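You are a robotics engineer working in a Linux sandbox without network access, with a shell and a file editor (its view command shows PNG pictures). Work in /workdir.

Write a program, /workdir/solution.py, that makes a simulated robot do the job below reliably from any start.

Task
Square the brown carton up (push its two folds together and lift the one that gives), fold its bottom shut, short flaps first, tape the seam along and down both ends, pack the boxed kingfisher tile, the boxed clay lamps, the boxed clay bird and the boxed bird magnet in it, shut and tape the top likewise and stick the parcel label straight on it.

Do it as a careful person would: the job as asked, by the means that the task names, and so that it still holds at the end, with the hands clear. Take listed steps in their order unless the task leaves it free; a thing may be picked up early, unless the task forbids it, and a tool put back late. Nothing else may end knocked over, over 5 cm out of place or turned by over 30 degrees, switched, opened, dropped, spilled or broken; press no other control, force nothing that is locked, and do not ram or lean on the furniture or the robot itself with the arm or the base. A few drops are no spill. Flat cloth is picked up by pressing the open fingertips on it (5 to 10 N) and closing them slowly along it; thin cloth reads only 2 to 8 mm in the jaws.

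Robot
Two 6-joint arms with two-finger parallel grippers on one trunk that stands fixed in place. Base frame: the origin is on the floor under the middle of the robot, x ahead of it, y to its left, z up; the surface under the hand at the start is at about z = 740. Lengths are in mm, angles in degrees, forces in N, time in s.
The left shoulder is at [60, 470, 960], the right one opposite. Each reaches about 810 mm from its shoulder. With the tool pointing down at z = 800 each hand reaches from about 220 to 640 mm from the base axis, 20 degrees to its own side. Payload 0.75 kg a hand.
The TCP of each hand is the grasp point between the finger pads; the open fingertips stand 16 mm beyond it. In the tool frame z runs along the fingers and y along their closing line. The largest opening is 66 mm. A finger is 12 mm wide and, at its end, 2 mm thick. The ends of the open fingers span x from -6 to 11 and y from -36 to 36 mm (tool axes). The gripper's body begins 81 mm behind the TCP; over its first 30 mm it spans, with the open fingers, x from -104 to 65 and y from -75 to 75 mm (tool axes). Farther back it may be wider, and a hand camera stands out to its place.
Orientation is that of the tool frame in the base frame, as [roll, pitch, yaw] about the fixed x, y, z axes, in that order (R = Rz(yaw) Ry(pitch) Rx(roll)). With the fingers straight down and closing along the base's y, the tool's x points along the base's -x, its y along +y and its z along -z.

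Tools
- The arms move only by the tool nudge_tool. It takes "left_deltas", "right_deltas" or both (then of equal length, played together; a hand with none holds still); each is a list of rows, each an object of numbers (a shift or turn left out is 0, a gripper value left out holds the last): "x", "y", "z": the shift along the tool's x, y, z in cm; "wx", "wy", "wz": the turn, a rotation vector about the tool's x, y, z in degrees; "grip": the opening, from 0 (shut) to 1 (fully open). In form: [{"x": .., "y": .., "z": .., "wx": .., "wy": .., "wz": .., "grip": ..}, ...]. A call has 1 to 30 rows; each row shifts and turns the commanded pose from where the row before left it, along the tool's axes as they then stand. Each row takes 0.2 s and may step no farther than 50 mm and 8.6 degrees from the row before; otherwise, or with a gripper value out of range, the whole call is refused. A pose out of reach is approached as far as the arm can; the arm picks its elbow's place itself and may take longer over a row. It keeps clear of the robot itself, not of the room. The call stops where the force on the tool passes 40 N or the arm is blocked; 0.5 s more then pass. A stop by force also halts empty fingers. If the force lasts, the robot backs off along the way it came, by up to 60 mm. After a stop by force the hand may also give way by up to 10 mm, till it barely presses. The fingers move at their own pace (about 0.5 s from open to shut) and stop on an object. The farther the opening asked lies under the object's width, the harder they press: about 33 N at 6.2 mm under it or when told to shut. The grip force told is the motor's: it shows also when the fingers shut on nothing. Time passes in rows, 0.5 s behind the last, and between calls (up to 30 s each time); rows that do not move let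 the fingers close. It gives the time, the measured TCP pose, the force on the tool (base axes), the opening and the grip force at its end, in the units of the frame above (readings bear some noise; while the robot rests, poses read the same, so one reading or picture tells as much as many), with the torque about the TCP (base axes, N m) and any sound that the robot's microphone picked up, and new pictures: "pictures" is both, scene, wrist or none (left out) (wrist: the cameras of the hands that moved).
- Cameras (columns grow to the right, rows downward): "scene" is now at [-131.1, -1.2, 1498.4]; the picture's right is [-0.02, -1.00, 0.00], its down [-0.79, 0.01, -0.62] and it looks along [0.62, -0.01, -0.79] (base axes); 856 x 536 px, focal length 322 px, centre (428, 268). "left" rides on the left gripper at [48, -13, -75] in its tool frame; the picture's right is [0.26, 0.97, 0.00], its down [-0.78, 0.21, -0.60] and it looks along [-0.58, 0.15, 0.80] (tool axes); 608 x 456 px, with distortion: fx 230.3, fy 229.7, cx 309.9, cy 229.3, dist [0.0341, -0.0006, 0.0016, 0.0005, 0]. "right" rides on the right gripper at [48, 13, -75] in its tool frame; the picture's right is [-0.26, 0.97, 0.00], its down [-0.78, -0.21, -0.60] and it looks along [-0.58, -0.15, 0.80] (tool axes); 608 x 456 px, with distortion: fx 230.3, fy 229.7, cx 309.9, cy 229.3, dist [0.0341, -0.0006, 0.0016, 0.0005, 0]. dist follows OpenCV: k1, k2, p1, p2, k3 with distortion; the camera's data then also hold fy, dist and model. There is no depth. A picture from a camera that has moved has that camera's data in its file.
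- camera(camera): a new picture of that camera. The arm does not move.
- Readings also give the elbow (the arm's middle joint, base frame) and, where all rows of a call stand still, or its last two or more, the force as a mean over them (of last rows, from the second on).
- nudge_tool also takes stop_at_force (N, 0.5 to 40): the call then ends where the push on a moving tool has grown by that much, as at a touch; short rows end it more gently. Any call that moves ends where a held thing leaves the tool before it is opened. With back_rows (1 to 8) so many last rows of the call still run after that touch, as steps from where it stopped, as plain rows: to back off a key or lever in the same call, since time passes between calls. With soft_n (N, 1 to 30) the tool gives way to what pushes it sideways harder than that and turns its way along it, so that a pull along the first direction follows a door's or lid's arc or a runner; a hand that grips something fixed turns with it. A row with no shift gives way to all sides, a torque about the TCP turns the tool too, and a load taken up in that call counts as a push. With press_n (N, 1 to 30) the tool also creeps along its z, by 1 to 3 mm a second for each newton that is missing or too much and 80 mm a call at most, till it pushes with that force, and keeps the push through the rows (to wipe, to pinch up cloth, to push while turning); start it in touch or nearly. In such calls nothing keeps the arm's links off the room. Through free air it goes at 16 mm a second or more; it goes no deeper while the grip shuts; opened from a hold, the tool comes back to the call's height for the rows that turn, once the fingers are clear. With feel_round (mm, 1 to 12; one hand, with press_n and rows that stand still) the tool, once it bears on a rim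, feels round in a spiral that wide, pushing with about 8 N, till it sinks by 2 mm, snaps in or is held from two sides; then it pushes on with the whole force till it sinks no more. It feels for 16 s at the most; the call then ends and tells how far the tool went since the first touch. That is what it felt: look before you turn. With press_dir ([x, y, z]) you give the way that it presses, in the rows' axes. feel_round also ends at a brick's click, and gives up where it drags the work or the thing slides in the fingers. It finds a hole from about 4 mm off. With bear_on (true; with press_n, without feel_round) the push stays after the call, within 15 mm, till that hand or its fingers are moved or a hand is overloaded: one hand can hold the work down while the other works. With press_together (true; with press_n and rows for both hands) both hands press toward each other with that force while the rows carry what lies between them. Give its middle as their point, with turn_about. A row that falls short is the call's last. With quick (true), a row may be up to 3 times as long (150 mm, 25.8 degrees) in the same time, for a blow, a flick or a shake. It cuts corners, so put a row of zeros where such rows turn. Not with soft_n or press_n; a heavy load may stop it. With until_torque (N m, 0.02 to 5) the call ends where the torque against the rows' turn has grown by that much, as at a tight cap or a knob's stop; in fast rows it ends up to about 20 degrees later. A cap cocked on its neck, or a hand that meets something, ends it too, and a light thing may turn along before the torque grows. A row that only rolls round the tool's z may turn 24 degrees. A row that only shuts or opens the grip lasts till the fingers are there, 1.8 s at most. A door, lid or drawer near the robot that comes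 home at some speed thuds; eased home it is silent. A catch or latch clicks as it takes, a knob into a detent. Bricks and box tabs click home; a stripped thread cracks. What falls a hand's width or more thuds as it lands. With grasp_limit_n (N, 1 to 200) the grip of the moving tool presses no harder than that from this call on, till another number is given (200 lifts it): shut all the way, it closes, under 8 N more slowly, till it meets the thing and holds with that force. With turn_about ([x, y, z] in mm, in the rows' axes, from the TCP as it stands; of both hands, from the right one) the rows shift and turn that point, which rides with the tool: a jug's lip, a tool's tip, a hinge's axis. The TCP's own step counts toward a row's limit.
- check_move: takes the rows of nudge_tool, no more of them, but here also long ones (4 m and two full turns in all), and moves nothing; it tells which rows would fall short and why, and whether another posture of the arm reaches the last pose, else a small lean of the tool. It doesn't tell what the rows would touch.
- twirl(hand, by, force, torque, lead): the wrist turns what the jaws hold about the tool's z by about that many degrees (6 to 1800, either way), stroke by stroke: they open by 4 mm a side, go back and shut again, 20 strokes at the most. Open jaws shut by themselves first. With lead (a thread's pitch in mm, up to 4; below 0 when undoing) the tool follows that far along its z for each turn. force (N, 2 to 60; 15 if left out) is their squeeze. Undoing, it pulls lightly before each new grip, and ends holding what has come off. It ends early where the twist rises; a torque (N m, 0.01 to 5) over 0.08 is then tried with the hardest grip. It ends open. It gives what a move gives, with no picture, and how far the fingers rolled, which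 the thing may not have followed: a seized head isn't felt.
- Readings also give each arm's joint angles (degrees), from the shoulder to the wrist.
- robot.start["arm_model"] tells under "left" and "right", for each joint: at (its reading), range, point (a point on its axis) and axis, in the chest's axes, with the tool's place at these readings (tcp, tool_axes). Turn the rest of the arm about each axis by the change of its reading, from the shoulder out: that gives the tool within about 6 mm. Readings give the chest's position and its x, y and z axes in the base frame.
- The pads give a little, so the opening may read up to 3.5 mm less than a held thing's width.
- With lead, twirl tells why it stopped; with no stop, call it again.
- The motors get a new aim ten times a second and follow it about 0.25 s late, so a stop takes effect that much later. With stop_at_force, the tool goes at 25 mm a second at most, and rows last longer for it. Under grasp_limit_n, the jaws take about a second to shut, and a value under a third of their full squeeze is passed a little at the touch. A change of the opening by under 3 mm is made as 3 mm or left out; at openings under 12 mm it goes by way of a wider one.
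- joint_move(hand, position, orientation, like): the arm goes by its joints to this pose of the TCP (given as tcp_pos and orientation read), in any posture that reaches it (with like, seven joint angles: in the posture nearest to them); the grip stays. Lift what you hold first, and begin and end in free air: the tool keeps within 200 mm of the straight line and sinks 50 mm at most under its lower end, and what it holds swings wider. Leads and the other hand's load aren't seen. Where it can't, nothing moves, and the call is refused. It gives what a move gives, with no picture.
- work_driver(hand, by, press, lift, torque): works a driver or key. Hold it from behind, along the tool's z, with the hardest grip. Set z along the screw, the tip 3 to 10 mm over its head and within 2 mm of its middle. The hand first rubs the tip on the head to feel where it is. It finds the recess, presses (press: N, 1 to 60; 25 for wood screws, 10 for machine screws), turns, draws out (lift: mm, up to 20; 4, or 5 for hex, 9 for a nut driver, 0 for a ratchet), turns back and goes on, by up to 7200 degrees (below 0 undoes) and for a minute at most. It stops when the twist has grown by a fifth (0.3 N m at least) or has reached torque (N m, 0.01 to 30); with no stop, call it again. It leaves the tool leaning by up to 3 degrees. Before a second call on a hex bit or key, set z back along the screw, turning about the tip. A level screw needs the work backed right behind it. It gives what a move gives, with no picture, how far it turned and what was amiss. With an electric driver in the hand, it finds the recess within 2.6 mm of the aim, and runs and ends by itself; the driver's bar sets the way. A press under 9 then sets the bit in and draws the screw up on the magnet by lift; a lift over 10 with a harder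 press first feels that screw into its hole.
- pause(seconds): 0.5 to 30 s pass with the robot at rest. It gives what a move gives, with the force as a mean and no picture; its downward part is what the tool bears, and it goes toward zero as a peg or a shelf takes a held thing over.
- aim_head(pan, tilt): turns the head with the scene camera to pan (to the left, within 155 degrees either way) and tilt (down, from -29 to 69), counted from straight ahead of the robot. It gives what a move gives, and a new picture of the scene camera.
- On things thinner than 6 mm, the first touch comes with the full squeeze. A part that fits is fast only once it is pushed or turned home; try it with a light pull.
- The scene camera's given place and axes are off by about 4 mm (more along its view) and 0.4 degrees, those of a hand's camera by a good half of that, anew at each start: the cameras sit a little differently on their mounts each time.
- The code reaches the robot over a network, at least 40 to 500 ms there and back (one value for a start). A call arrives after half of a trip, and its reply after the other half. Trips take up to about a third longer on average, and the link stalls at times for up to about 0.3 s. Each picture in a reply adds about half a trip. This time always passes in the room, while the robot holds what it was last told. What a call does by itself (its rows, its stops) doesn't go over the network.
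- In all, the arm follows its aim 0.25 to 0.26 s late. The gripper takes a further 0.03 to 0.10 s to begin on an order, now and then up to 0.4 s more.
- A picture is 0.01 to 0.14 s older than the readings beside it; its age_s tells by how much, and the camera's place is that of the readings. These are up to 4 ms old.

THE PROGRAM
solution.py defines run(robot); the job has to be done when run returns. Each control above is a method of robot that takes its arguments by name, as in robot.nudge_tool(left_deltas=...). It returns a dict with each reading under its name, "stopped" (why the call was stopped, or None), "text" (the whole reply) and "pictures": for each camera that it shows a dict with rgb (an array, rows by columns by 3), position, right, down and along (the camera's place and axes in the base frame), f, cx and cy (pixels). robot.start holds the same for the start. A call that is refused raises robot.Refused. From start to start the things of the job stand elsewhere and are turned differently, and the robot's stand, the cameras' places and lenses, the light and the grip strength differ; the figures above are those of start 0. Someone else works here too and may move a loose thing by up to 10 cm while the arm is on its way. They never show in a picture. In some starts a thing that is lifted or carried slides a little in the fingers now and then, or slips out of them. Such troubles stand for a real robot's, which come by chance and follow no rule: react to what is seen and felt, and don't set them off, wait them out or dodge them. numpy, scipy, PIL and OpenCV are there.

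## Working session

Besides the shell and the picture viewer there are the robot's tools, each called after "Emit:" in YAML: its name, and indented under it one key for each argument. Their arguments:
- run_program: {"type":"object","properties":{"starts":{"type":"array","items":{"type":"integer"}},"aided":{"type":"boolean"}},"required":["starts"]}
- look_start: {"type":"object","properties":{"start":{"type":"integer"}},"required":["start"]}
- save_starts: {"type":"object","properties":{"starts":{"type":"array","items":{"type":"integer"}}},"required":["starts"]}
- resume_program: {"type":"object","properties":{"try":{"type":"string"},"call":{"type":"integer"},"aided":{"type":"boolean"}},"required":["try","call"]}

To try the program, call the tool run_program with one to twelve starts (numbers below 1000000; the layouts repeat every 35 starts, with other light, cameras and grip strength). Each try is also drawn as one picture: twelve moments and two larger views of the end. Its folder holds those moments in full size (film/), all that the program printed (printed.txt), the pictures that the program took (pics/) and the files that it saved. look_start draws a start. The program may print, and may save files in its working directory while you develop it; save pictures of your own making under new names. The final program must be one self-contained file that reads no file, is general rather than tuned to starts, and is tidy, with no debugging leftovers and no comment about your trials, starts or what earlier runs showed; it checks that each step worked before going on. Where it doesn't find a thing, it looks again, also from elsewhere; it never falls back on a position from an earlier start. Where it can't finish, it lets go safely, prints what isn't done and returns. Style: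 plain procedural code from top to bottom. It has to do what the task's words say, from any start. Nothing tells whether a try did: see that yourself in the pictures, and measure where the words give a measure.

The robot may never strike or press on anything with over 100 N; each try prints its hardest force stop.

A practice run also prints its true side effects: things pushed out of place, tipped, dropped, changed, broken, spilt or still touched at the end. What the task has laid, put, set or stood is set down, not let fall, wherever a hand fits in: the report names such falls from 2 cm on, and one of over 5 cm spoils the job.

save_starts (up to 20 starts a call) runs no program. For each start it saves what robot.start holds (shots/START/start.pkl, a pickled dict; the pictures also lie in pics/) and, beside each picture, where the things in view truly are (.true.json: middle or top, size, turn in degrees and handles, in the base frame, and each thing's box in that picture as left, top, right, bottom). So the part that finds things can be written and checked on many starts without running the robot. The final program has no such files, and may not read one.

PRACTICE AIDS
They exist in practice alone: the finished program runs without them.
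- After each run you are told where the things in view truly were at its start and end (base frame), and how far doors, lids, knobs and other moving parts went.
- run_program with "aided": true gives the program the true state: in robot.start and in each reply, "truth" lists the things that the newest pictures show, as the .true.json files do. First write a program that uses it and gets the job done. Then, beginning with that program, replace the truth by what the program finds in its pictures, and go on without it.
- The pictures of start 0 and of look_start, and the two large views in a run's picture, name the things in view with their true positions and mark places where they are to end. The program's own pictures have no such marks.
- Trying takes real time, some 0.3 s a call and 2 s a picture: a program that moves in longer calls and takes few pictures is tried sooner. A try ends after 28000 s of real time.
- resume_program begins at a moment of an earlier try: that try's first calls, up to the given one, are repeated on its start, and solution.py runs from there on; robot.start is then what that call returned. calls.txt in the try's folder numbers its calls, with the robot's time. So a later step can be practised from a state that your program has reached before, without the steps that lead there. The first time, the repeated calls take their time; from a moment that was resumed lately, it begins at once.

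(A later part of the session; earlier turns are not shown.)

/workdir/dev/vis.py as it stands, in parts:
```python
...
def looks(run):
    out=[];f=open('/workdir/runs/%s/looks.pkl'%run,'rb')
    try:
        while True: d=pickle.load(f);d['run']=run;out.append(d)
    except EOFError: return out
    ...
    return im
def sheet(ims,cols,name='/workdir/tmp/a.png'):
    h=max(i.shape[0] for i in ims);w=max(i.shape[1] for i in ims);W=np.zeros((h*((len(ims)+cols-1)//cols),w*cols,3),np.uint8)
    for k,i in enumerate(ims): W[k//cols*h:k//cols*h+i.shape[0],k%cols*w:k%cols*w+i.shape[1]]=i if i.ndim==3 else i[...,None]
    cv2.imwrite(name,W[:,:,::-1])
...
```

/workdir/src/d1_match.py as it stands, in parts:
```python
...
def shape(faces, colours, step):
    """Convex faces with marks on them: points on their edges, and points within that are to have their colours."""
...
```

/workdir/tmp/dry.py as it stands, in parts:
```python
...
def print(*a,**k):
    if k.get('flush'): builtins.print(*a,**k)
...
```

Emit:
run_program:
  starts: [4,26,30,1,13]
  aided: true

```text
start 4: the program ran to its end; ended at 635 s after 336 calls; force stops 0; side effects: sh tile is still touched; picture: runs/071_start4/film.png
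truly, at the start (base frame, mm): brown carton middle [415.0, 11.0, 742.0], turned -81.0 degrees; boxed kingfisher tile middle [318.0, 200.0, 765.0], turned -107.0 degrees; brown carton inside top [371.0, 4.0, 818.0], turned -81.0 degrees; boxed clay lamps middle [581.0, 234.0, 767.0], turned -30.0 degrees; boxed clay bird middle [355.0, 369.0, 770.0], turned 150.0 degrees; boxed bird magnet middle [455.0, 370.0, 763.0], turned 63.0 degrees; parcel label middle [432.0, -473.0, 827.0], turned -93.0 degrees; brown carton back bottom flap middle [352.0, -151.0, 751.0], turned to 0.0 degrees (shut 90.0, open 0.0); brown carton front bottom flap middle [327.0, -3.0, 742.0], turned to 0.0 degrees (shut 90.0, open 0.0); brown carton left bottom flap middle [326.0, 27.0, 748.0], turned to 0.0 degrees (shut 90.0, open 0.0); brown carton back wall middle [439.0, -136.0, 751.0], turned to 178.0 degrees (shut 90.0, open 0.0); brown carton left wall middle [410.0, 41.0, 748.0], turned to 2.0 degrees (shut 90.0, open 0.0); brown carton back top flap middle [527.0, -122.0, 751.0], turned to 0.0 degrees (shut 90.0, open 0.0); order ware board middle [445.0, 301.0, 746.0], turned -86.0 degrees; brown carton front top flap middle [502.0, 26.0, 742.0], turned to 0.0 degrees (shut 90.0, open 0.0); brown carton left top flap middle [494.0, 55.0, 748.0], turned to 0.0 degrees (shut 90.0, open 0.0)
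truly, at the end (base frame, mm): brown carton middle [436.0, -13.0, 792.0], turned -94.0 degrees; boxed kingfisher tile middle [346.0, 22.0, 938.0], turned -4.0 degrees; brown carton inside top [360.0, -8.0, 748.0], turned -94.0 degrees; boxed clay lamps middle [581.0, 234.0, 767.0], turned -30.0 degrees; boxed clay bird middle [355.0, 369.0, 770.0], turned 150.0 degrees; boxed bird magnet middle [455.0, 370.0, 763.0], turned 63.0 degrees; parcel label middle [432.0, -473.0, 827.0], turned -93.0 degrees; brown carton back top flap middle [251.0, -7.0, 865.0], turned to -55.6 degrees (shut 90.0, open 0.0); brown carton left top flap middle [367.0, 121.0, 868.0], turned to -41.3 degrees (shut 90.0, open 0.0); brown carton front top flap middle [467.0, -15.0, 866.0], turned to -53.1 degrees (shut 90.0, open 0.0); brown carton back wall middle [283.0, -10.0, 792.0], turned to 92.6 degrees (shut 90.0, open 0.0); brown carton left wall middle [366.0, 95.0, 792.0], turned to 87.4 degrees (shut 90.0, open 0.0); brown carton right top flap middle [352.0, -142.0, 868.0], turned to -40.0 degrees (shut 90.0, open 0.0); brown carton left bottom flap middle [366.0, 57.0, 746.0], turned to 89.9 degrees (shut 90.0, open 0.0); brown carton right wall middle [353.0, -118.0, 792.0], turned to 87.4 degrees (shut 90.0, open 0.0); brown carton back bottom flap middle [321.0, -12.0, 742.0], turned to 90.2 degrees (shut 90.0, open 0.0)
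truly, parts that move: brown carton back bottom flap turns from 90 (shut) to 0 (open) degrees: 0 at the start, -18.3 to 90.3 on the way, 90.2 at the end; brown carton front bottom flap turns from 90 (shut) to 0 (open) degrees: 0 at the start, -19.7 to 90.3 on the way, 90.2 at the end; brown carton left bottom flap turns from 90 (shut) to 0 (open) degrees: 0 at the start, -1.3 to 150.1 on the way, 89.9 at the end; brown carton back wall turns from 90 (shut) to 0 (open) degrees: 178 at the start, 49.2 to 178 on the way, 92.6 at the end; brown carton left wall turns from 90 (shut) to 0 (open) degrees: 2 at the start, 2 to 130.8 on the way, 87.4 at the end; brown carton back top flap turns from 90 (shut) to 0 (open) degrees: 0 at the start, -99.8 to 1.1 on the way, -55.6 at the end; brown carton front top flap turns from 90 (shut) to 0 (open) degrees: 0 at the start, -96.1 to 1.7 on the way, -53.1 at the end; brown carton left top flap turns from 90 (shut) to 0 (open) degrees: 0 at the start, -76.1 to 0 on the way, -41.3 at the end
survey:28 open:81 stand:106 foldB:159 tapeB:248 unyawB:262 roll1:275 roll2:290 splay:316 334 SHORT ['left hand out of reach, approached as far as the arm can: row 2 (row 2: the arm would meet the other arm; short by 17.0 mm and 3.0 degrees)']
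FAILED in pack0 call 334
Traceback (most recent call last):
  File "<string>", line 11, in call
  File "/workdir/src/a_core.py", line 173, in call
    reply = getattr(NOW.robot, name)(**arguments)
Refused: it found no way there; nothing moved
335 LOOK s bB=90.2 bT=-55.6 bW=92.6 fT=-53.1 lB=89.9 lT=-41.3 lW=87.4 rT=-40 rW=87.4 C [436 -13 792] yaw -94 tilt 90

start 26: the program ran to its end; ended at 297 s after 137 calls; force stops 0; side effects: none; picture: runs/071_start26/film.png
truly, at the start (base frame, mm): brown carton middle [468.0, 175.0, 742.0], turned -78.0 degrees; boxed kingfisher tile middle [349.0, 509.0, 765.0], turned -8.0 degrees; brown carton inside top [425.0, 166.0, 818.0], turned -78.0 degrees; boxed clay lamps middle [574.0, 376.0, 767.0], turned -5.0 degrees; boxed clay bird middle [437.0, 447.0, 770.0], turned 166.0 degrees; boxed bird magnet middle [343.0, 385.0, 763.0], turned 41.0 degrees; parcel label middle [465.0, -308.0, 827.0], turned -91.0 degrees; brown carton back bottom flap middle [412.0, 11.0, 751.0], turned to 0.0 degrees (shut 90.0, open 0.0); brown carton back wall middle [499.0, 28.0, 751.0], turned to 178.0 degrees (shut 90.0, open 0.0); blue tape gun middle [460.0, -175.0, 781.0], turned -1.0 degrees; brown carton front bottom flap middle [381.0, 157.0, 742.0], turned to 0.0 degrees (shut 90.0, open 0.0); brown carton left bottom flap middle [379.0, 188.0, 748.0], turned to 0.0 degrees (shut 90.0, open 0.0); brown carton back top flap middle [586.0, 46.0, 751.0], turned to 0.0 degrees (shut 90.0, open 0.0); brown carton left wall middle [462.0, 205.0, 748.0], turned to 2.0 degrees (shut 90.0, open 0.0); packing ware board middle [461.0, -242.0, 746.0], turned -91.0 degrees; order ware board middle [481.0, 451.0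, 746.0], turned -93.0 degrees
truly, at the end (base frame, mm): brown carton middle [264.0, -46.0, 866.0], turned -36.0 degrees; boxed kingfisher tile middle [349.0, 509.0, 765.0], turned -8.0 degrees; boxed clay lamps middle [574.0, 376.0, 767.0], turned -5.0 degrees; boxed clay bird middle [437.0, 447.0, 770.0], turned 166.0 degrees; boxed bird magnet middle [343.0, 385.0, 763.0], turned 41.0 degrees; parcel label middle [465.0, -310.0, 827.0], turned -90.0 degrees; brown carton front bottom flap middle [281.0, -23.0, 942.0], turned to 49.0 degrees (shut 90.0, open 0.0); brown carton back bottom flap middle [357.0, 70.0, 955.0], turned to 7.7 degrees (shut 90.0, open 0.0); brown carton right bottom flap middle [369.0, -25.0, 914.0], turned to 89.6 degrees (shut 90.0, open 0.0); brown carton left bottom flap middle [256.0, 53.0, 913.0], turned to 90.3 degrees (shut 90.0, open 0.0); brown carton back wall middle [360.0, 74.0, 866.0], turned to 92.6 degrees (shut 90.0, open 0.0); brown carton right wall middle [399.0, -49.0, 866.0], turned to 87.4 degrees (shut 90.0, open 0.0); brown carton left wall middle [226.0, 77.0, 866.0], turned to 87.4 degrees (shut 90.0, open 0.0); brown carton back top flap middle [360.0, 75.0, 778.0], turned to -0.5 degrees (shut 90.0, open 0.0); brown carton front top flap middle [265.0, -45.0, 778.0], turned to 1.2 degrees (shut 90.0, open 0.0); brown carton left top flap middle [226.0, 77.0, 782.0], turned to -0.0 degrees (shut 90.0, open 0.0)
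truly, parts that move: brown carton back bottom flap turns from 90 (shut) to 0 (open) degrees: 0 at the start, -2 to 19.9 on the way, 7.7 at the end; brown carton back wall turns from 90 (shut) to 0 (open) degrees: 178 at the start, 48.7 to 178 on the way, 92.6 at the end; brown carton front bottom flap turns from 90 (shut) to 0 (open) degrees: 0 at the start, -1.5 to 90.3 on the way, 49 at the end; brown carton left bottom flap turns from 90 (shut) to 0 (open) degrees: 0 at the start, -0.8 to 149.4 on the way, 90.3 at the end; brown carton back top flap turns from 90 (shut) to 0 (open) degrees: 0 at the start, -2.6 to 1.6 on the way, -0.5 at the end; brown carton left wall turns from 90 (shut) to 0 (open) degrees: 2 at the start, 2 to 131.3 on the way, 87.4 at the end; brown carton left top flap turns from 90 (shut) to 0 (open) degrees: 0 at the start, 0 to 0 on the way, -0 at the end; brown carton front top flap turns from 90 (shut) to 0 (open) degrees: 0 at the start, 0 to 12.2 on the way, 1.2 at the end
survey:28 open:68 stand:91 FAILED in foldB call 136
Traceback (most recent call last):
  File "<string>", line 13, in steps
  File "<string>", line 7, in <lambda>
  File "/workdir/src/e_steps.py", line 256, in fold_flaps
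    raise Failed("the flaps would not stay folded")
<run_path>.Failed: the flaps would not stay folded
137 LOOK s bB=7.7 bW=92.6 fB=49 fT=1.2 lB=90.3 lW=87.4 rB=89.6 rW=87.4 C [264 -46 866] yaw -36 tilt 90

start 30: the program ran to its end; ended at 503 s after 249 calls; force stops 0; side effects: none; picture: runs/071_start30/film.png
truly, at the start (base frame, mm): brown carton middle [466.0, 204.0, 742.0], turned -97.0 degrees; boxed kingfisher tile middle [390.0, 388.0, 765.0], turned 34.0 degrees; brown carton inside top [421.0, 210.0, 818.0], turned -97.0 degrees; boxed clay lamps middle [608.0, 396.0, 767.0], turned 79.0 degrees; boxed clay bird middle [591.0, 508.0, 770.0], turned -9.0 degrees; boxed bird magnet middle [490.0, 583.0, 763.0], turned -17.0 degrees; parcel label middle [482.0, -274.0, 827.0], turned -93.0 degrees; brown carton back bottom flap middle [359.0, 67.0, 751.0], turned to 0.0 degrees (shut 90.0, open 0.0); brown carton back wall middle [447.0, 55.0, 751.0], turned to 178.0 degrees (shut 90.0, open 0.0); brown carton front bottom flap middle [378.0, 215.0, 742.0], turned to 0.0 degrees (shut 90.0, open 0.0); order ware board middle [463.0, 478.0, 746.0], turned -88.0 degrees; brown carton left bottom flap middle [385.0, 245.0, 748.0], turned to 0.0 degrees (shut 90.0, open 0.0); brown carton back top flap middle [535.0, 44.0, 751.0], turned to 0.0 degrees (shut 90.0, open 0.0); blue tape gun middle [483.0, -141.0, 781.0], turned -3.0 degrees; brown carton left wall middle [469.0, 234.0, 748.0], turned to 2.0 degrees (shut 90.0, open 0.0); packing ware board middle [481.0, -208.0, 746.0], turned -93.0 degrees
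truly, at the end (base frame, mm): brown carton middle [273.0, 105.0, 866.0], turned -104.0 degrees; boxed kingfisher tile middle [390.0, 388.0, 765.0], turned 34.0 degrees; brown carton inside top [347.0, 86.0, 911.0], turned -104.0 degrees; boxed clay lamps middle [608.0, 396.0, 767.0], turned 79.0 degrees; boxed clay bird middle [591.0, 508.0, 770.0], turned -9.0 degrees; boxed bird magnet middle [490.0, 583.0, 763.0], turned -17.0 degrees; parcel label middle [482.0, -275.0, 827.0], turned -93.0 degrees; brown carton left bottom flap middle [362.0, 150.0, 913.0], turned to 90.0 degrees (shut 90.0, open 0.0); brown carton left wall middle [373.0, 187.0, 866.0], turned to 87.4 degrees (shut 90.0, open 0.0); brown carton front bottom flap middle [310.0, 96.0, 917.0], turned to 90.2 degrees (shut 90.0, open 0.0); brown carton back bottom flap middle [383.0, 70.0, 917.0], turned to 90.3 degrees (shut 90.0, open 0.0); brown carton right wall middle [321.0, -21.0, 866.0], turned to 87.4 degrees (shut 90.0, open 0.0); brown carton right bottom flap middle [331.0, 16.0, 913.0], turned to 90.0 degrees (shut 90.0, open 0.0); brown carton back wall middle [420.0, 61.0, 866.0], turned to 92.6 degrees (shut 90.0, open 0.0); brown carton left top flap middle [373.0, 187.0, 782.0], turned to 0.0 degrees (shut 90.0, open 0.0); brown carton right top flap middle [321.0, -20.0, 782.0], turned to 1.2 degrees (shut 90.0, open 0.0)
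truly, parts that move: brown carton back bottom flap turns from 90 (shut) to 0 (open) degrees: 0 at the start, -2.3 to 90.3 on the way, 90.3 at the end; brown carton back wall turns from 90 (shut) to 0 (open) degrees: 178 at the start, 47.9 to 178 on the way, 92.6 at the end; brown carton front bottom flap turns from 90 (shut) to 0 (open) degrees: 0 at the start, -4.4 to 90.3 on the way, 90.2 at the end; brown carton left bottom flap turns from 90 (shut) to 0 (open) degrees: 0 at the start, -1.2 to 142.5 on the way, 90 at the end; brown carton back top flap turns from 90 (shut) to 0 (open) degrees: 0 at the start, -0.5 to 4.1 on the way, 1.2 at the end; brown carton left wall turns from 90 (shut) to 0 (open) degrees: 2 at the start, 2 to 132.1 on the way, 87.4 at the end; brown carton left top flap turns from 90 (shut) to 0 (open) degrees: 0 at the start, 0 to 0 on the way, 0 at the end; brown carton front top flap turns from 90 (shut) to 0 (open) degrees: 0 at the start, -1.3 to 12.8 on the way, 1.3 at the end
survey:28 open:54 stand:78 foldB:106 tapeB:208 FAILED in unyawB call 248
Traceback (most recent call last):
  File "<string>", line 13, in steps
  File "<string>", line 6, in s_turn
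  File "/workdir/src/e_steps.py", line 331, in shift_carton
    raise Failed("the carton could not be moved")
<run_path>.Failed: the carton could not be moved
249 LOOK s bB=90.3 bW=92.6 fB=90.2 lB=90 lW=87.4 rB=90 rT=1.2 rW=87.4 C [273 105 866] yaw -104 tilt 90

start 1: the program ran to its end; ended at 828 s after 452 calls; force stops 1, the hardest at 40 N; side effects: sh carton back top is still touched; sh carton front top is still touched; sh label feed is still touched; sh gun is still touched; picture: runs/071_start1/film.png
truly, at the start (base frame, mm): brown carton middle [426.0, 110.0, 742.0], turned -88.0 degrees; boxed kingfisher tile middle [507.0, 516.0, 765.0], turned 157.0 degrees; brown carton inside top [382.0, 109.0, 818.0], turned -88.0 degrees; boxed clay lamps middle [310.0, 370.0, 767.0], turned 96.0 degrees; boxed clay bird middle [347.0, 485.0, 770.0], turned -3.0 degrees; boxed bird magnet middle [396.0, 339.0, 763.0], turned 55.0 degrees; parcel label middle [429.0, -378.0, 827.0], turned -92.0 degrees; brown carton back bottom flap middle [343.0, -43.0, 751.0], turned to 0.0 degrees (shut 90.0, open 0.0); brown carton back wall middle [432.0, -40.0, 751.0], turned to 178.0 degrees (shut 90.0, open 0.0); brown carton front bottom flap middle [338.0, 107.0, 742.0], turned to 0.0 degrees (shut 90.0, open 0.0); brown carton left bottom flap middle [340.0, 137.0, 748.0], turned to 0.0 degrees (shut 90.0, open 0.0); brown carton left wall middle [425.0, 140.0, 748.0], turned to 2.0 degrees (shut 90.0, open 0.0); brown carton back top flap middle [521.0, -36.0, 751.0], turned to 0.0 degrees (shut 90.0, open 0.0); brown carton front top flap middle [515.0, 114.0, 742.0], turned to 0.0 degrees (shut 90.0, open 0.0); brown carton left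 top flap middle [510.0, 144.0, 748.0], turned to 0.0 degrees (shut 90.0, open 0.0); order ware board middle [430.0, 384.0, 746.0], turned -88.0 degrees
truly, at the end (base frame, mm): brown carton middle [426.0, 68.0, 792.0], turned -35.0 degrees; boxed clay lamps middle [438.0, -34.0, 762.0], turned 54.0 degrees; boxed clay bird middle [364.0, -29.0, 761.0], turned 56.0 degrees; parcel label middle [433.0, -380.0, 827.0], turned -95.0 degrees; brown carton left top flap middle [329.0, 43.0, 839.0], turned to 90.0 degrees (shut 90.0, open 0.0); blue tape gun middle [477.0, -278.0, 781.0], turned -6.0 degrees; brown carton front top flap middle [404.0, 36.0, 843.0], turned to 90.3 degrees (shut 90.0, open 0.0); packing ware board middle [427.0, -312.0, 746.0], turned -92.0 degrees; brown carton back top flap middle [364.0, -30.0, 843.0], turned to 90.1 degrees (shut 90.0, open 0.0); brown carton left wall middle [297.0, 64.0, 792.0], turned to 87.9 degrees (shut 90.0, open 0.0); label feeder middle [459.0, -382.0, 789.0], turned -95.0 degrees; brown carton back wall middle [343.0, -61.0, 792.0], turned to 92.1 degrees (shut 90.0, open 0.0); brown carton right top flap middle [440.0, -37.0, 839.0], turned to 90.0 degrees (shut 90.0, open 0.0); brown carton right bottom flap middle [440.0, -37.0, 745.0], turned to 89.7 degrees (shut 90.0, open 0.0); brown carton right wall middle [472.0, -58.0, 792.0], turned to 87.9 degrees (shut 90.0, open 0.0); order ware board middle [430.0, 384.0, 746.0], turned -88.0 degrees
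truly, parts that move: brown carton back bottom flap turns from 90 (shut) to 0 (open) degrees: 0 at the start, -2.6 to 90.3 on the way, 90.1 at the end; brown carton back wall turns from 90 (shut) to 0 (open) degrees: 178 at the start, 48.8 to 178 on the way, 92.1 at the end; brown carton front bottom flap turns from 90 (shut) to 0 (open) degrees: 0 at the start, -1.4 to 90.3 on the way, 90.1 at the end; brown carton left bottom flap turns from 90 (shut) to 0 (open) degrees: 0 at the start, -0.9 to 148.2 on the way, 89.8 at the end; brown carton left wall turns from 90 (shut) to 0 (open) degrees: 2 at the start, 2 to 131.2 on the way, 87.9 at the end; brown carton back top flap turns from 90 (shut) to 0 (open) degrees: 0 at the start, -100 to 90.3 on the way, 90.1 at the end; brown carton front top flap turns from 90 (shut) to 0 (open) degrees: 0 at the start, -98.8 to 90.3 on the way, 90.3 at the end; brown carton left top flap turns from 90 (shut) to 0 (open) degrees: 0 at the start, -76.9 to 146.9 on the way, 90 at the end
survey:28 open:83 stand:107 foldB:132 tapeB:220 unyawB:234 roll1:247 roll2:262 splay:287 pack0:316 pack1:341 pack2:367 pack3:392 foldT:416 451 STOPPED stopped in row 9 (right hand): the force on the tool passed its limit at 40 N (the readings are from after the stop); the commanded pose is now the me
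FAILED in tapeT call 451
Traceback (most recent call last):
  File "<string>", line 9, in <lambda>
  File "/workdir/src/e_steps.py", line 513, in tape_seam
    take_gun()
    ~~~~~~~~^^
  File "/workdir/src/e_steps.py", line 408, in take_gun
    go(right=[gun_over_board(35), gun_over_board(0)], speed=45)
    ~~^^^^^^^^^^^^^^^^^^^^^^^^^^^^^^^^^^^^^^^^^^^^^^^^^^^^^^^^^
  File "/workdir/src/a_core.py", line 292, in go
    raise Failed("a move was stopped: " + NOW.stop)
<run_path>.Failed: a move was stopped: stopped in row 9 (right hand): the force on the tool passed its limit at 40 N (the readings are from after the stop); the commanded pose is now the measured one
452 LOOK s bT=90.1 bW=92.1 fT=90.3 lT=90 lW=87.9 rB=89.7 rT=90 rW=87.9 C [426  68 792] yaw -35 tilt 90

start 13: the program ran to its end; ended at 245 s after 125 calls; force stops 0; side effects: none; picture: runs/071_start13/film.png
truly, at the start (base frame, mm): brown carton middle [487.0, 54.0, 742.0], turned -91.0 degrees; boxed kingfisher tile middle [400.0, 242.0, 765.0], turned -80.0 degrees; brown carton inside top [442.0, 54.0, 818.0], turned -91.0 degrees; boxed clay lamps middle [595.0, 242.0, 767.0], turned 170.0 degrees; boxed clay bird middle [513.0, 324.0, 770.0], turned 121.0 degrees; boxed bird magnet middle [582.0, 410.0, 763.0], turned -92.0 degrees; parcel label middle [477.0, -420.0, 827.0], turned -96.0 degrees; order ware board middle [489.0, 352.0, 746.0], turned -86.0 degrees; brown carton back bottom flap middle [395.0, -94.0, 751.0], turned to 0.0 degrees (shut 90.0, open 0.0); brown carton left bottom flap middle [403.0, 85.0, 748.0], turned to 0.0 degrees (shut 90.0, open 0.0); brown carton front bottom flap middle [398.0, 55.0, 742.0], turned to 0.0 degrees (shut 90.0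, open 0.0); brown carton left wall middle [488.0, 84.0, 748.0], turned to 2.0 degrees (shut 90.0, open 0.0); brown carton back wall middle [484.0, -96.0, 751.0], turned to 178.0 degrees (shut 90.0, open 0.0); brown carton left top flap middle [572.0, 82.0, 748.0], turned to 0.0 degrees (shut 90.0, open 0.0); brown carton front top flap middle [576.0, 52.0, 742.0], turned to 0.0 degrees (shut 90.0, open 0.0); yellow kingfisher t-shirt middle [773.0, 399.0, 772.0], its own corners (two of the hem, then the upper outer ends) [[694.0, 395.0, 741.0], [766.0, 403.0, 741.0], [822.0, 301.0, 741.0], [718.0, 476.0, 741.0]], the middle of its top edge [857.0, 377.0, 745.0], 20% lying open
truly, at the end (base frame, mm): brown carton middle [337.0, 23.0, 866.0], turned -93.0 degrees; boxed kingfisher tile middle [400.0, 242.0, 765.0], turned -80.0 degrees; brown carton inside top [413.0, 19.0, 911.0], turned -93.0 degrees; boxed clay lamps middle [595.0, 242.0, 767.0], turned 170.0 degrees; boxed clay bird middle [513.0, 324.0, 770.0], turned 121.0 degrees; boxed bird magnet middle [582.0, 410.0, 763.0], turned -92.0 degrees; parcel label middle [477.0, -420.0, 827.0], turned -96.0 degrees; brown carton back bottom flap middle [491.0, 8.0, 955.0], turned to -1.4 degrees (shut 90.0, open 0.0); brown carton front bottom flap middle [336.0, 23.0, 955.0], turned to -1.4 degrees (shut 90.0, open 0.0); brown carton back wall middle [490.0, 8.0, 866.0], turned to 92.6 degrees (shut 90.0, open 0.0); brown carton left bottom flap middle [415.0, 84.0, 912.0], turned to 91.9 degrees (shut 90.0, open 0.0); brown carton right bottom flap middle [411.0, -53.0, 912.0], turned to 91.2 degrees (shut 90.0, open 0.0); brown carton left wall middle [419.0, 122.0, 866.0], turned to 87.4 degrees (shut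 90.0, open 0.0); brown carton right wall middle [408.0, -91.0, 866.0], turned to 87.4 degrees (shut 90.0, open 0.0); brown carton back top flap middle [490.0, 8.0, 778.0], turned to -0.0 degrees (shut 90.0, open 0.0); brown carton front top flap middle [338.0, 23.0, 778.0], turned to 1.7 degrees (shut 90.0, open 0.0)
truly, parts that move: brown carton back bottom flap turns from 90 (shut) to 0 (open) degrees: 0 at the start, -1.4 to 0 on the way, -1.4 at the end; brown carton left bottom flap turns from 90 (shut) to 0 (open) degrees: 0 at the start, -0.5 to 144.3 on the way, 91.9 at the end; brown carton front bottom flap turns from 90 (shut) to 0 (open) degrees: 0 at the start, -2.1 to 0.4 on the way, -1.4 at the end; brown carton left wall turns from 90 (shut) to 0 (open) degrees: 2 at the start, 2 to 131.2 on the way, 87.4 at the end; brown carton back wall turns from 90 (shut) to 0 (open) degrees: 178 at the start, 48.8 to 178 on the way, 92.6 at the end; brown carton left top flap turns from 90 (shut) to 0 (open) degrees: 0 at the start, 0 to 0 on the way, -0 at the end; brown carton front top flap turns from 90 (shut) to 0 (open) degrees: 0 at the start, 0 to 1.7 on the way, 1.7 at the end; brown carton back top flap turns from 90 (shut) to 0 (open) degrees: 0 at the start, 0 to 0 on the way, -0 at the end
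survey:28 open:66 stand:91 FAILED in foldB call 124
Traceback (most recent call last):
  File "/workdir/src/e_steps.py", line 237, in fold_long_flaps
    routes = begin_both([(0, 43), (10, 43), (-10, 43), (0, 50), (20, 45), (-20, 45)], route, 15)
  File "/workdir/src/e_steps.py", line 24, in begin_both
    both(routes, 0, rest=0)
    ~~~~^^^^^^^^^^^^^^^^^^^
  File "/workdir/src/a_core.py", line 297, in both
    go(*[routes[hand][first] if last is None else routes[hand][first:last] for hand in HANDS], **options)
    ~~^^^^^^^^^^^^^^^^^^^^^^^^^^^^^^^^^^^^^^^^^^^^^^^^^^^^^^^^^^^^^^^^^^^^^^^^^^^^^^^^^^^^^^^^^^^^^^^^^^^
  File "/workdir/src/a_core.py", line 290, in go
    raise Failed("a pose is out of reach")
<run_path>.Failed: a pose is out of reach
125 LOOK s bB=-1.4 bW=92.6 fB=-1.4 fT=1.7 lB=91.9 lW=87.4 rB=91.2 rW=87.4 C [337  23 866] yaw -93 tilt 90
```

```bash
cd /workdir; cut -c1-150 runs/071_start1/log.txt | grep -v '^ *[0-9]* \[' 
```

```text
 28 calib px 0.25 n 515 [array([-0.2, -0.1,  0.2,  0.6, -0.8, -2.6]), array([-0.2,  0.4, -0.2,  0.7, -0.8,  1.7])]
 28 find_all   w 0.72 (0.47) at [427 109] -88 moved [-22  10] 2 carton err [ 1.6 -0.2] 0.5 tilt 0
 28 find_all   w 0.80 (0.60) at [ 427 -244] -1 moved [ 0 -4] -1 pe gun err [0.1 1. ] 0.6 tilt 0
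 28 find_all   w 0.75 (0.52) at [ 431 -377] -2 moved [ 3 -8] -2  label err [2.  0.2] 0.3 tilt 0
 28 find_all   w 0.78 (0.61) at [508 514] 157 moved [ 81 115] 157 r tile err [ 1.8 -1.4] 0.1 tilt 0
 28 find_all   w 0.80 (0.62) at [312 368] 96 moved [-115  -31] 96  lamps err [ 2.4 -1.2] 0.4 tilt 0
 28 find_all   w 0.65 (0.54) at [349 483] -3 moved [-78  84] -3 y bird err [ 2.4 -1.2] -0.3 tilt 0
 28 find_all   w 0.59 (0.45) at [398 338] 54 moved [-29 -61] 54 magnet err [ 2.2 -0.1] -0.7 tilt 0
 28 == CK survey t 34.2
 34 find_flat sleeve  w 0.72 (0.48) at [427 110] -88 moved [0 0] 0 carton err [1.1 0.2] 0.5 tilt 0
 42 find_flat sleeve  w 0.73 (0.49) at [436 107] -90 moved [ 0 -3] 0 carton err [0.7 0.4] 0.9 tilt 0
 47 find_flat sleeve  w 0.70 (0.46) at [435 107] -90 moved [-1  0] -0 carton err [-0.3  0.4] 0.7 tilt 0
 55 find_flat sleeve  w 0.66 (0.42) at [444 103] -97 moved [12 -4] -3 carton err [-0.1  0. ] -0.1 tilt 0
 60 find_flat sleeve  w 0.70 (0.46) at [445 103] -97 moved [1 0] -0 carton err [0.9 0. ] -0.3 tilt 0
 83 == CK open t 122.4
 89 find_sleeve sleeve sh89 w 0.59 (0.39) at [445  99] -96 moved [ 0 -3] 1 carton err [ 0.8 -1.4] 1.0 tilt 0
 92 pinch 2.6
 98 find_sleeve sleeve sh86 w 0.56 (0.35) at [448  95] -96 moved [4 5] -0 carton err [4.3 0.1] -0.2 tilt 1
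107 == CK stand t 176.7
112 find_carton bottom up  w 0.53 (0.29) at [359  21] -89 moved [4 2] 1 carton err [ 3.4 -6.5] -2.0 tilt 90
112    flaps [ 1.5  0.  -1.5  1.5] lW=86
120 find_carton bottom up  w 0.53 (0.32) at [359  21] -88 moved [0 0] 1 carton err [ 2.4 -3. ] -1.2 tilt 90
120    flaps [96.5 96.5 -1.5  0. ] lB=97 lW=87 rB=97
124 find_carton bottom up  w 0.54 (0.32) at [355  20] -89 moved [-4  0] -1 carton err [-1.6 -3.5] -2.1 tilt 90
124    flaps [96.5 98.  -1.5  1.5] fT=2 lB=97 lW=87 rB=97
132 find_carton bottom up  w 0.62 (0.44) at [361  20] -73 moved [ 2 -1] 14 carton err [ 2.6 -1.9] 0.2 tilt 90
132    flaps [96.5 98.  52.5 52.5] bB=53 fB=52 fT=2 lB=89 lW=87 rB=89
132 == CK foldB t 241.5
137 find_carton bottom up  w 0.65 (0.45) at [360  20] -73 moved [0 0] -0 carton err [ 2.1 -2.4] 0.3 tilt 90
137    flaps [96.5 98.  52.5 52.5] bB=53 fB=52 fT=2 lB=89 lW=87 rB=89
146 find_carton bottom up  w 0.59 (0.37) at [385   3] -31 moved [0 3] 2 carton err [ 4.5 -2.8] -0.1 tilt 90
146    flaps [96.5 98.  52.5 54. ] bB=53 fB=52 lB=89 lW=87 rB=89
151 find_carton bottom up  w 0.61 (0.40) at [387   2] -32 moved [ 2 -2] -1 carton err [ 7.  -3.8] -0.6 tilt 90
151    flaps [96.5 98.  52.5 51. ] bB=53 fB=52 lB=89 lW=87 rB=89
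158 find_gun   w 0.75 (0.53) at [ 427 -244] -1 moved [0 0] 0 pe gun err [0.6 1. ] 0.6 tilt 0
172 held gun w 0.61 pitch -9.2 true -9.5 grip [-36.4 -17.3  -4.7] g 22.0
175 find_carton bottom up  w 0.61 (0.38) at [389   2] -31 moved [2 0] 1 carton err [ 8.5 -3.8] 0.1 tilt 90
175    flaps [90. 90. 90. 90.] bB=90 fB=90 lB=90 lW=87 rB=90
213 held gun w 0.70 pitch 49.3 true 49.2 grip [-57.7 -17.2 -11.3] g 21.8
220 find_carton bottom up  w 0.63 (0.39) at [386   5] -31 moved [-3  3] -0 carton err [ 6.5 -2.8] -0.3 tilt 90
220    flaps [90. 90. 90. 90.] bB=90 fB=90 lB=90 lW=87 rB=90
220 == CK tapeB t 410.4
225 find_carton bottom up  w 0.57 (0.34) at [385   4] -31 moved [0 0] 0 carton err [ 6.  -3.3] -0.1 tilt 90
225    flaps [90. 90. 90. 90.] bB=90 fB=90 lB=90 lW=87 rB=90
234 find_carton bottom up  w 0.61 (0.38) at [357  19] -90 moved [-3  0] -0 carton err [ 2.2 -3.5] -0.5 tilt 90
234    flaps [90. 90. 90. 90.] bB=90 fB=90 lB=90 lW=87 rB=90
234 == CK unyawB t 433.9
238 find_carton bottom up  w 0.63 (0.40) at [356  19] -91 moved [0 0] -0 carton err [ 1.8 -3.5] -0.8 tilt 90
238    flaps [90. 90. 90. 90.] bB=90 fB=90 lB=90 lW=87 rB=90
247 find_carton on its side  w 0.59 (0.39) at [354  40] -95 moved [-14  20] -5 carton err [ 3.2 -1. ] -0.1 tilt 180
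247    flaps [0. 0. 0. 0.] bB=90 fB=90 lB=90 lW=87 rB=90
247 == CK roll1 t 454.4
253 find_carton on its side  w 0.52 (0.35) at [355  39] -95 moved [ 2 -1] -0 carton err [ 4.8 -2. ] -0.2 tilt 180
253    flaps [0. 0. 0. 0.] bB=90 fB=90 lW=87 rB=90
262 find_carton upright  w 0.56 (0.34) at [355  20] -90 moved [0 0] 0 carton err [ 4.2 -3.8] 1.4 tilt 90
262    flaps [ 1.5 -1.5  0.   0. ] bB=90 fB=90 lB=90 lW=87 rB=90
262 == CK roll2 t 481.1
267 find_carton upright  w 0.60 (0.37) at [353  20] -91 moved [0 2] 1 carton err [ 2.2 -4.3] 0.5 tilt 90
267    flaps [ 0.  -1.5  0.  19.5] fB=90 lB=90 lW=87 rB=90
275 find_carton upright  w 0.63 (0.40) at [352  15] -92 moved [-1 -5] -1 carton err [ 1.1 -5. ] 1.2 tilt 90
275    flaps [-39.5 -41.   -1.5  21. ] lB=90 lT=-42 lW=87 rB=90 rT=-40
279 find_carton upright  w 0.60 (0.38) at [353  16] -92 moved [0 0] -1 carton err [ 1.6 -4. ] 0.8 tilt 90
279    flaps [-42.5 -41.    0.    1.5] bB=90 fB=90 lT=-42 lW=87 rT=-40
287 find_carton upright  w 0.63 (0.40) at [354  13] -93 moved [ 0 -1] -2 carton err [ 0.6 -4. ] -0.5 tilt 90
287    flaps [-41.  -41.  -55.5 -54. ] bB=90 bT=-56 fB=90 fT=-55 lT=-42 lW=87 rT=-40
287 == CK splay t 526.4
292 find_good   w 0.71 (0.54) at [509 515] 157 moved [0 1] 0 r tile err [ 2.2 -0.4] 0.1 tilt 0
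305 find_carton upright  w 0.52 (0.33) at [354  13] -93 moved [0 0] 0 carton err [ 1.1 -3.5] 0.2 tilt 90
305    flaps [-39.5 -42.5 -56.  -54.5] bT=-56 fB=90 fT=-55 lB=90 lT=-42 lW=87 rT=-40
305 held kingfisher tile w 0.65 slid [-1.   0.   2.5] [0. 0. 0.] g 53.7
316 check_packed   w 0.80 (0.66) at [359  73] 178 moved [2 0] 0 r tile err [ 1.6 -0.3] -0.2 tilt 0
316 == CK pack0 t 582.5
322 find_good   w 0.78 (0.61) at [311 369] 96 moved [0 0] -1  lamps err [ 1.9 -0.8] -0.3 tilt 0
331 find_carton upright  w 0.51 (0.35) at [354  12] -93 moved [ 0 -1] -0 carton err [ 1.1 -4.5] 0.2 tilt 90
331    flaps [-38.  -42.5 -59.  -54.5] bB=90 bT=-56 fT=-55 lT=-42 lW=87 rB=90 rT=-40
331 held clay lamps w 0.73 slid [-1.  0.  1.] [ 0.  -0.6  0. ] g 49.1
341 check_packed   w 0.79 (0.63) at [351 -51] -3 moved [ 0 -2] -0  lamps err [ 1.1 -1.6] 0.8 tilt 0
341 == CK pack1 t 629.0
345 find_good   w 0.63 (0.56) at [349 484] -3 moved [0 0] 0 y bird err [ 2.4 -0.8] -0.3 tilt 0
358 find_carton upright  w 0.60 (0.42) at [356  12] -93 moved [2 0] -0 carton err [ 2.6 -4.5] -0.1 tilt 90
358    flaps [-39.5 -42.5 -62.  -56. ] bB=90 bT=-56 fB=90 fT=-55 lT=-42 lW=87 rT=-40
358 held clay bird w 0.55 slid [-0.5  0.   3. ] [0. 0. 0.] g 40.9
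367 check_packed   w 0.90 (0.71) at [316  13] -2 moved [-3 -1] 1 y bird err [ 1.9 -0.2] 0.6 tilt 0
367 == CK pack2 t 671.4
371 find_good   w 0.60 (0.47) at [398 337] 54 moved [ 0 -1] 0 magnet err [ 2.2 -1.1] -0.7 tilt 0
385 find_carton upright  w 0.58 (0.41) at [355  12] -93 moved [-1  0] 0 carton err [ 1.6 -5. ] 0.2 tilt 90
385    flaps [-38.  -42.5 -57.5 -56. ] bB=90 bT=-56 fB=90 fT=-55 lT=-42 lW=87 rT=-40
385 held bird magnet w 0.43 slid [-0.6 -0.5  3. ] [ 0.  -3.3  1.5] g 44.9
392 check_packed   w 0.76 (0.62) at [389   9] -5 moved [-1 -1] -2 magnet err [ 0.7 -0.4] -1.1 tilt 0
392 == CK pack3 t 711.3
396 find_carton upright  w 0.65 (0.49) at [354  14] -93 moved [0 2] 0 carton err [ 1.1 -3. ] 0.3 tilt 90
396    flaps [-39.5 -41.  -56.  -56. ] bT=-56 fT=-55 lB=90 lT=-42 lW=87 rB=90 rT=-40
404 find_carton upright  w 0.63 (0.45) at [354  14] -92 moved [0 0] 0 carton err [ 1.1 -3. ] 0.5 tilt 90
404    flaps [ 92.  92. -56. -56.] bT=-56 fT=-55 lB=90 lT=92 lW=87 rB=90 rT=92
408 find_carton upright  w 0.70 (0.52) at [355  14] -93 moved [1 0] -0 carton err [ 2.1 -3. ] 0.3 tilt 90
408    flaps [ 86.   87.5 -54.5 -56. ] bB=90 bT=-56 fB=90 fT=-55 lT=92 lW=87 rT=92
416 find_carton upright  w 0.67 (0.49) at [357  17] -92 moved [2 3] -0 carton err [ 1.1 -5. ] 0.7 tilt 90
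416    flaps [86.  87.5 49.5 48. ] bT=48 fB=90 fT=50 lB=90 lT=89 lW=88 rT=88
416 == CK foldT t 769.9
423 find_carton upright  w 0.60 (0.43) at [358  16] -92 moved [ 0 -1] -0 carton err [ 1.6 -6. ] 0.5 tilt 90
423    flaps [86.  87.5 49.5 48. ] bT=48 fT=50 lT=89 lW=88 rT=88
432 find_carton upright  w 0.61 (0.41) at [385   3] -34 moved [0 3] -1 carton err [ 3.  -2.1] 0.6 tilt 90
432    flaps [86.  87.5 49.5 48. ] bT=48 fT=50 lT=89 lW=88 rB=90 rT=88
437 find_carton upright  w 0.62 (0.42) at [386   1] -34 moved [ 2 -2] 0 carton err [ 4.5 -3.6] 0.6 tilt 90
437    flaps [86.  87.5 49.5 48. ] bT=48 fT=50 lT=89 lW=88 rB=90 rT=88
446 find_gun   w 0.78 (0.57) at [ 476 -277] -3 moved [ 49 -34] -2 pe gun err [0.2 1. ] 0.9 tilt 0
450 find_gun   w 0.72 (0.50) at [ 476 -276] -4 moved [0 2] -1 pe gun err [0.2 2.5] 0.2 tilt 0
```

```bash
cd /workdir && cat > dev/pic.py <<'E'
# usage: pic.py run n:cam[:crop] ...   -> tmp/a.png (dumped views nearest to call n)
import sys,glob,cv2,numpy as np
run=sys.argv[1];ims=[]
for a in sys.argv[2:]:
    if ':' not in a: run=a;continue
    n,cam,*c=a.split(':');F=glob.glob('/workdir/runs/%s/v*_%s.png'%(run,{'s':'scene','l':'left','r':'right'}[cam]))
    f=min(F,key=lambda f:abs(int(f.split('/v')[-1].split('_')[0])-int(n)));im=cv2.imread(f)
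    if cam=='s':
        x0,y0,w=map(int,c[0].split(',')) if c else (210,100,440);im=im[y0:y0+w*3//4,x0:x0+w]
    im=cv2.resize(im,(440,330),interpolation=cv2.INTER_AREA if im.shape[1]>440 else cv2.INTER_CUBIC);cv2.putText(im,f.split('/')[-1][1:4],(4,18),0,.6,(255,0,255),2);ims.append(im)
k=min(3,len(ims));ims+=[0*ims[0]]*(-len(ims)%k)
cv2.imwrite('/workdir/tmp/a.png',np.vstack([np.hstack(ims[i:i+k]) for i in range(0,len(ims),k)]))
E
python3 dev/pic.py 071_start1 213:s 220:s 437:s 446:s 446:r 450:r; sed -n '438,452p' runs/071_start1/calls.txt | cut -c1-160
```

```text
438 806.0 s nudge_tool
439 807.8 s nudge_tool
440 809.9 s nudge_tool
441 813.4 s nudge_tool
442 814.7 s joint_move
443 817.6 s nudge_tool
444 819.2 s nudge_tool
445 819.4 s camera
446 819.6 s camera
447 822.6 s nudge_tool
448 824.3 s nudge_tool
449 824.4 s camera
450 824.7 s camera
451 827.4 s nudge_tool
452 827.6 s camera
```

View /workdir/tmp/a.png

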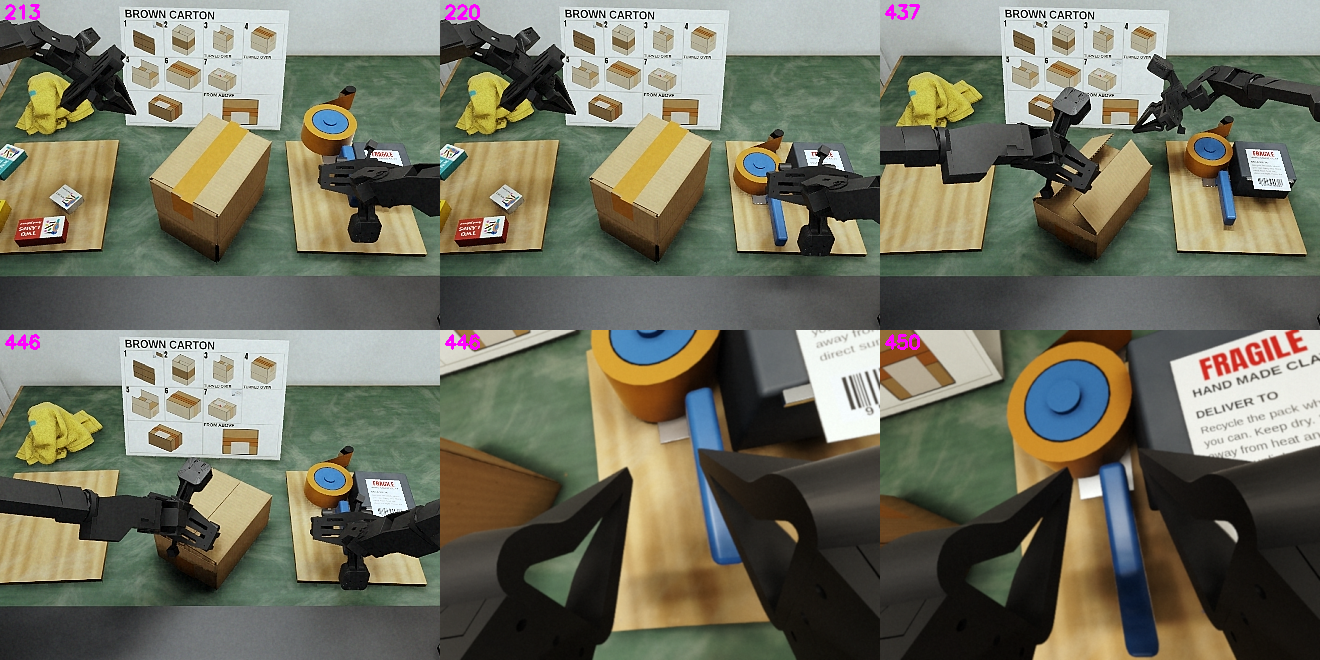

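```bash
cd /workdir && python3 - <<'E'
exec(open('/workdir/dev/vis.py').read())
last=None
for d in looks('071_start1'):
    t=d['truth'].get('blue tape gun')
    if t and d['n']>200 and (last is None or np.abs(np.array(t['centre'])-last).max()>1): print(d['n'],t['n'],t['centre'],t['yaw']);last=np.array(t['centre'])
E
sed -n '247,262p' runs/071_start1/calls.txt | tr '\n' ';'; cat tmp/tips.py
```

```text
213 213 [437.0, -247.0, 906.0] -2.0
220 220 [426.0, -247.0, 781.0] -3.0
247 247 [445.0, -264.0, 781.0] -7.0
262 259 [476.0, -279.0, 781.0] -4.0
247 455.1 s camera;248 459.1 s nudge_tool;249 463.0 s nudge_tool;250 464.6 s nudge_tool;251 464.8 s camera;252 465.0 s camera;253 465.3 s camera;254 468.8 s nudge_tool;255 470.4 s nudge_tool;256 471.9 s nudge_tool;257 478.0 s nudge_tool;258 479.4 s nudge_tool;259 481.1 s nudge_tool;260 481.2 s camera;261 481.6 s camera;262 481.8 s camera;import sys,pickle
exec(open('/workdir/dev/h.py').read())
f=open('/workdir/runs/%s/states.pkl'%sys.argv[1],'rb');a,b=int(sys.argv[2]),int(sys.argv[3]);S={}
try:
  while True: n,d,A=pickle.load(f);S[n]=d,A
except EOFError: pass
np.set_printoptions(precision=0);last=None
for n in range(a,b+1):
    if n not in S: continue
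    NOW.__dict__.update(S[n][0]);ARM.update(S[n][1])
    s=' | '.join('%s %s F%s g%.0f'%(h[0],where(h,ARM[h].push_at),force(h),opening(h)) for h in HANDS if len(sys.argv)<5 or h[0] in sys.argv[4])
    k=s.split('F')[0]+s.split('|')[-1].split('F')[0]
    if k!=last: print(n,s.replace('.','').replace('  ',' '))
    last=k
```

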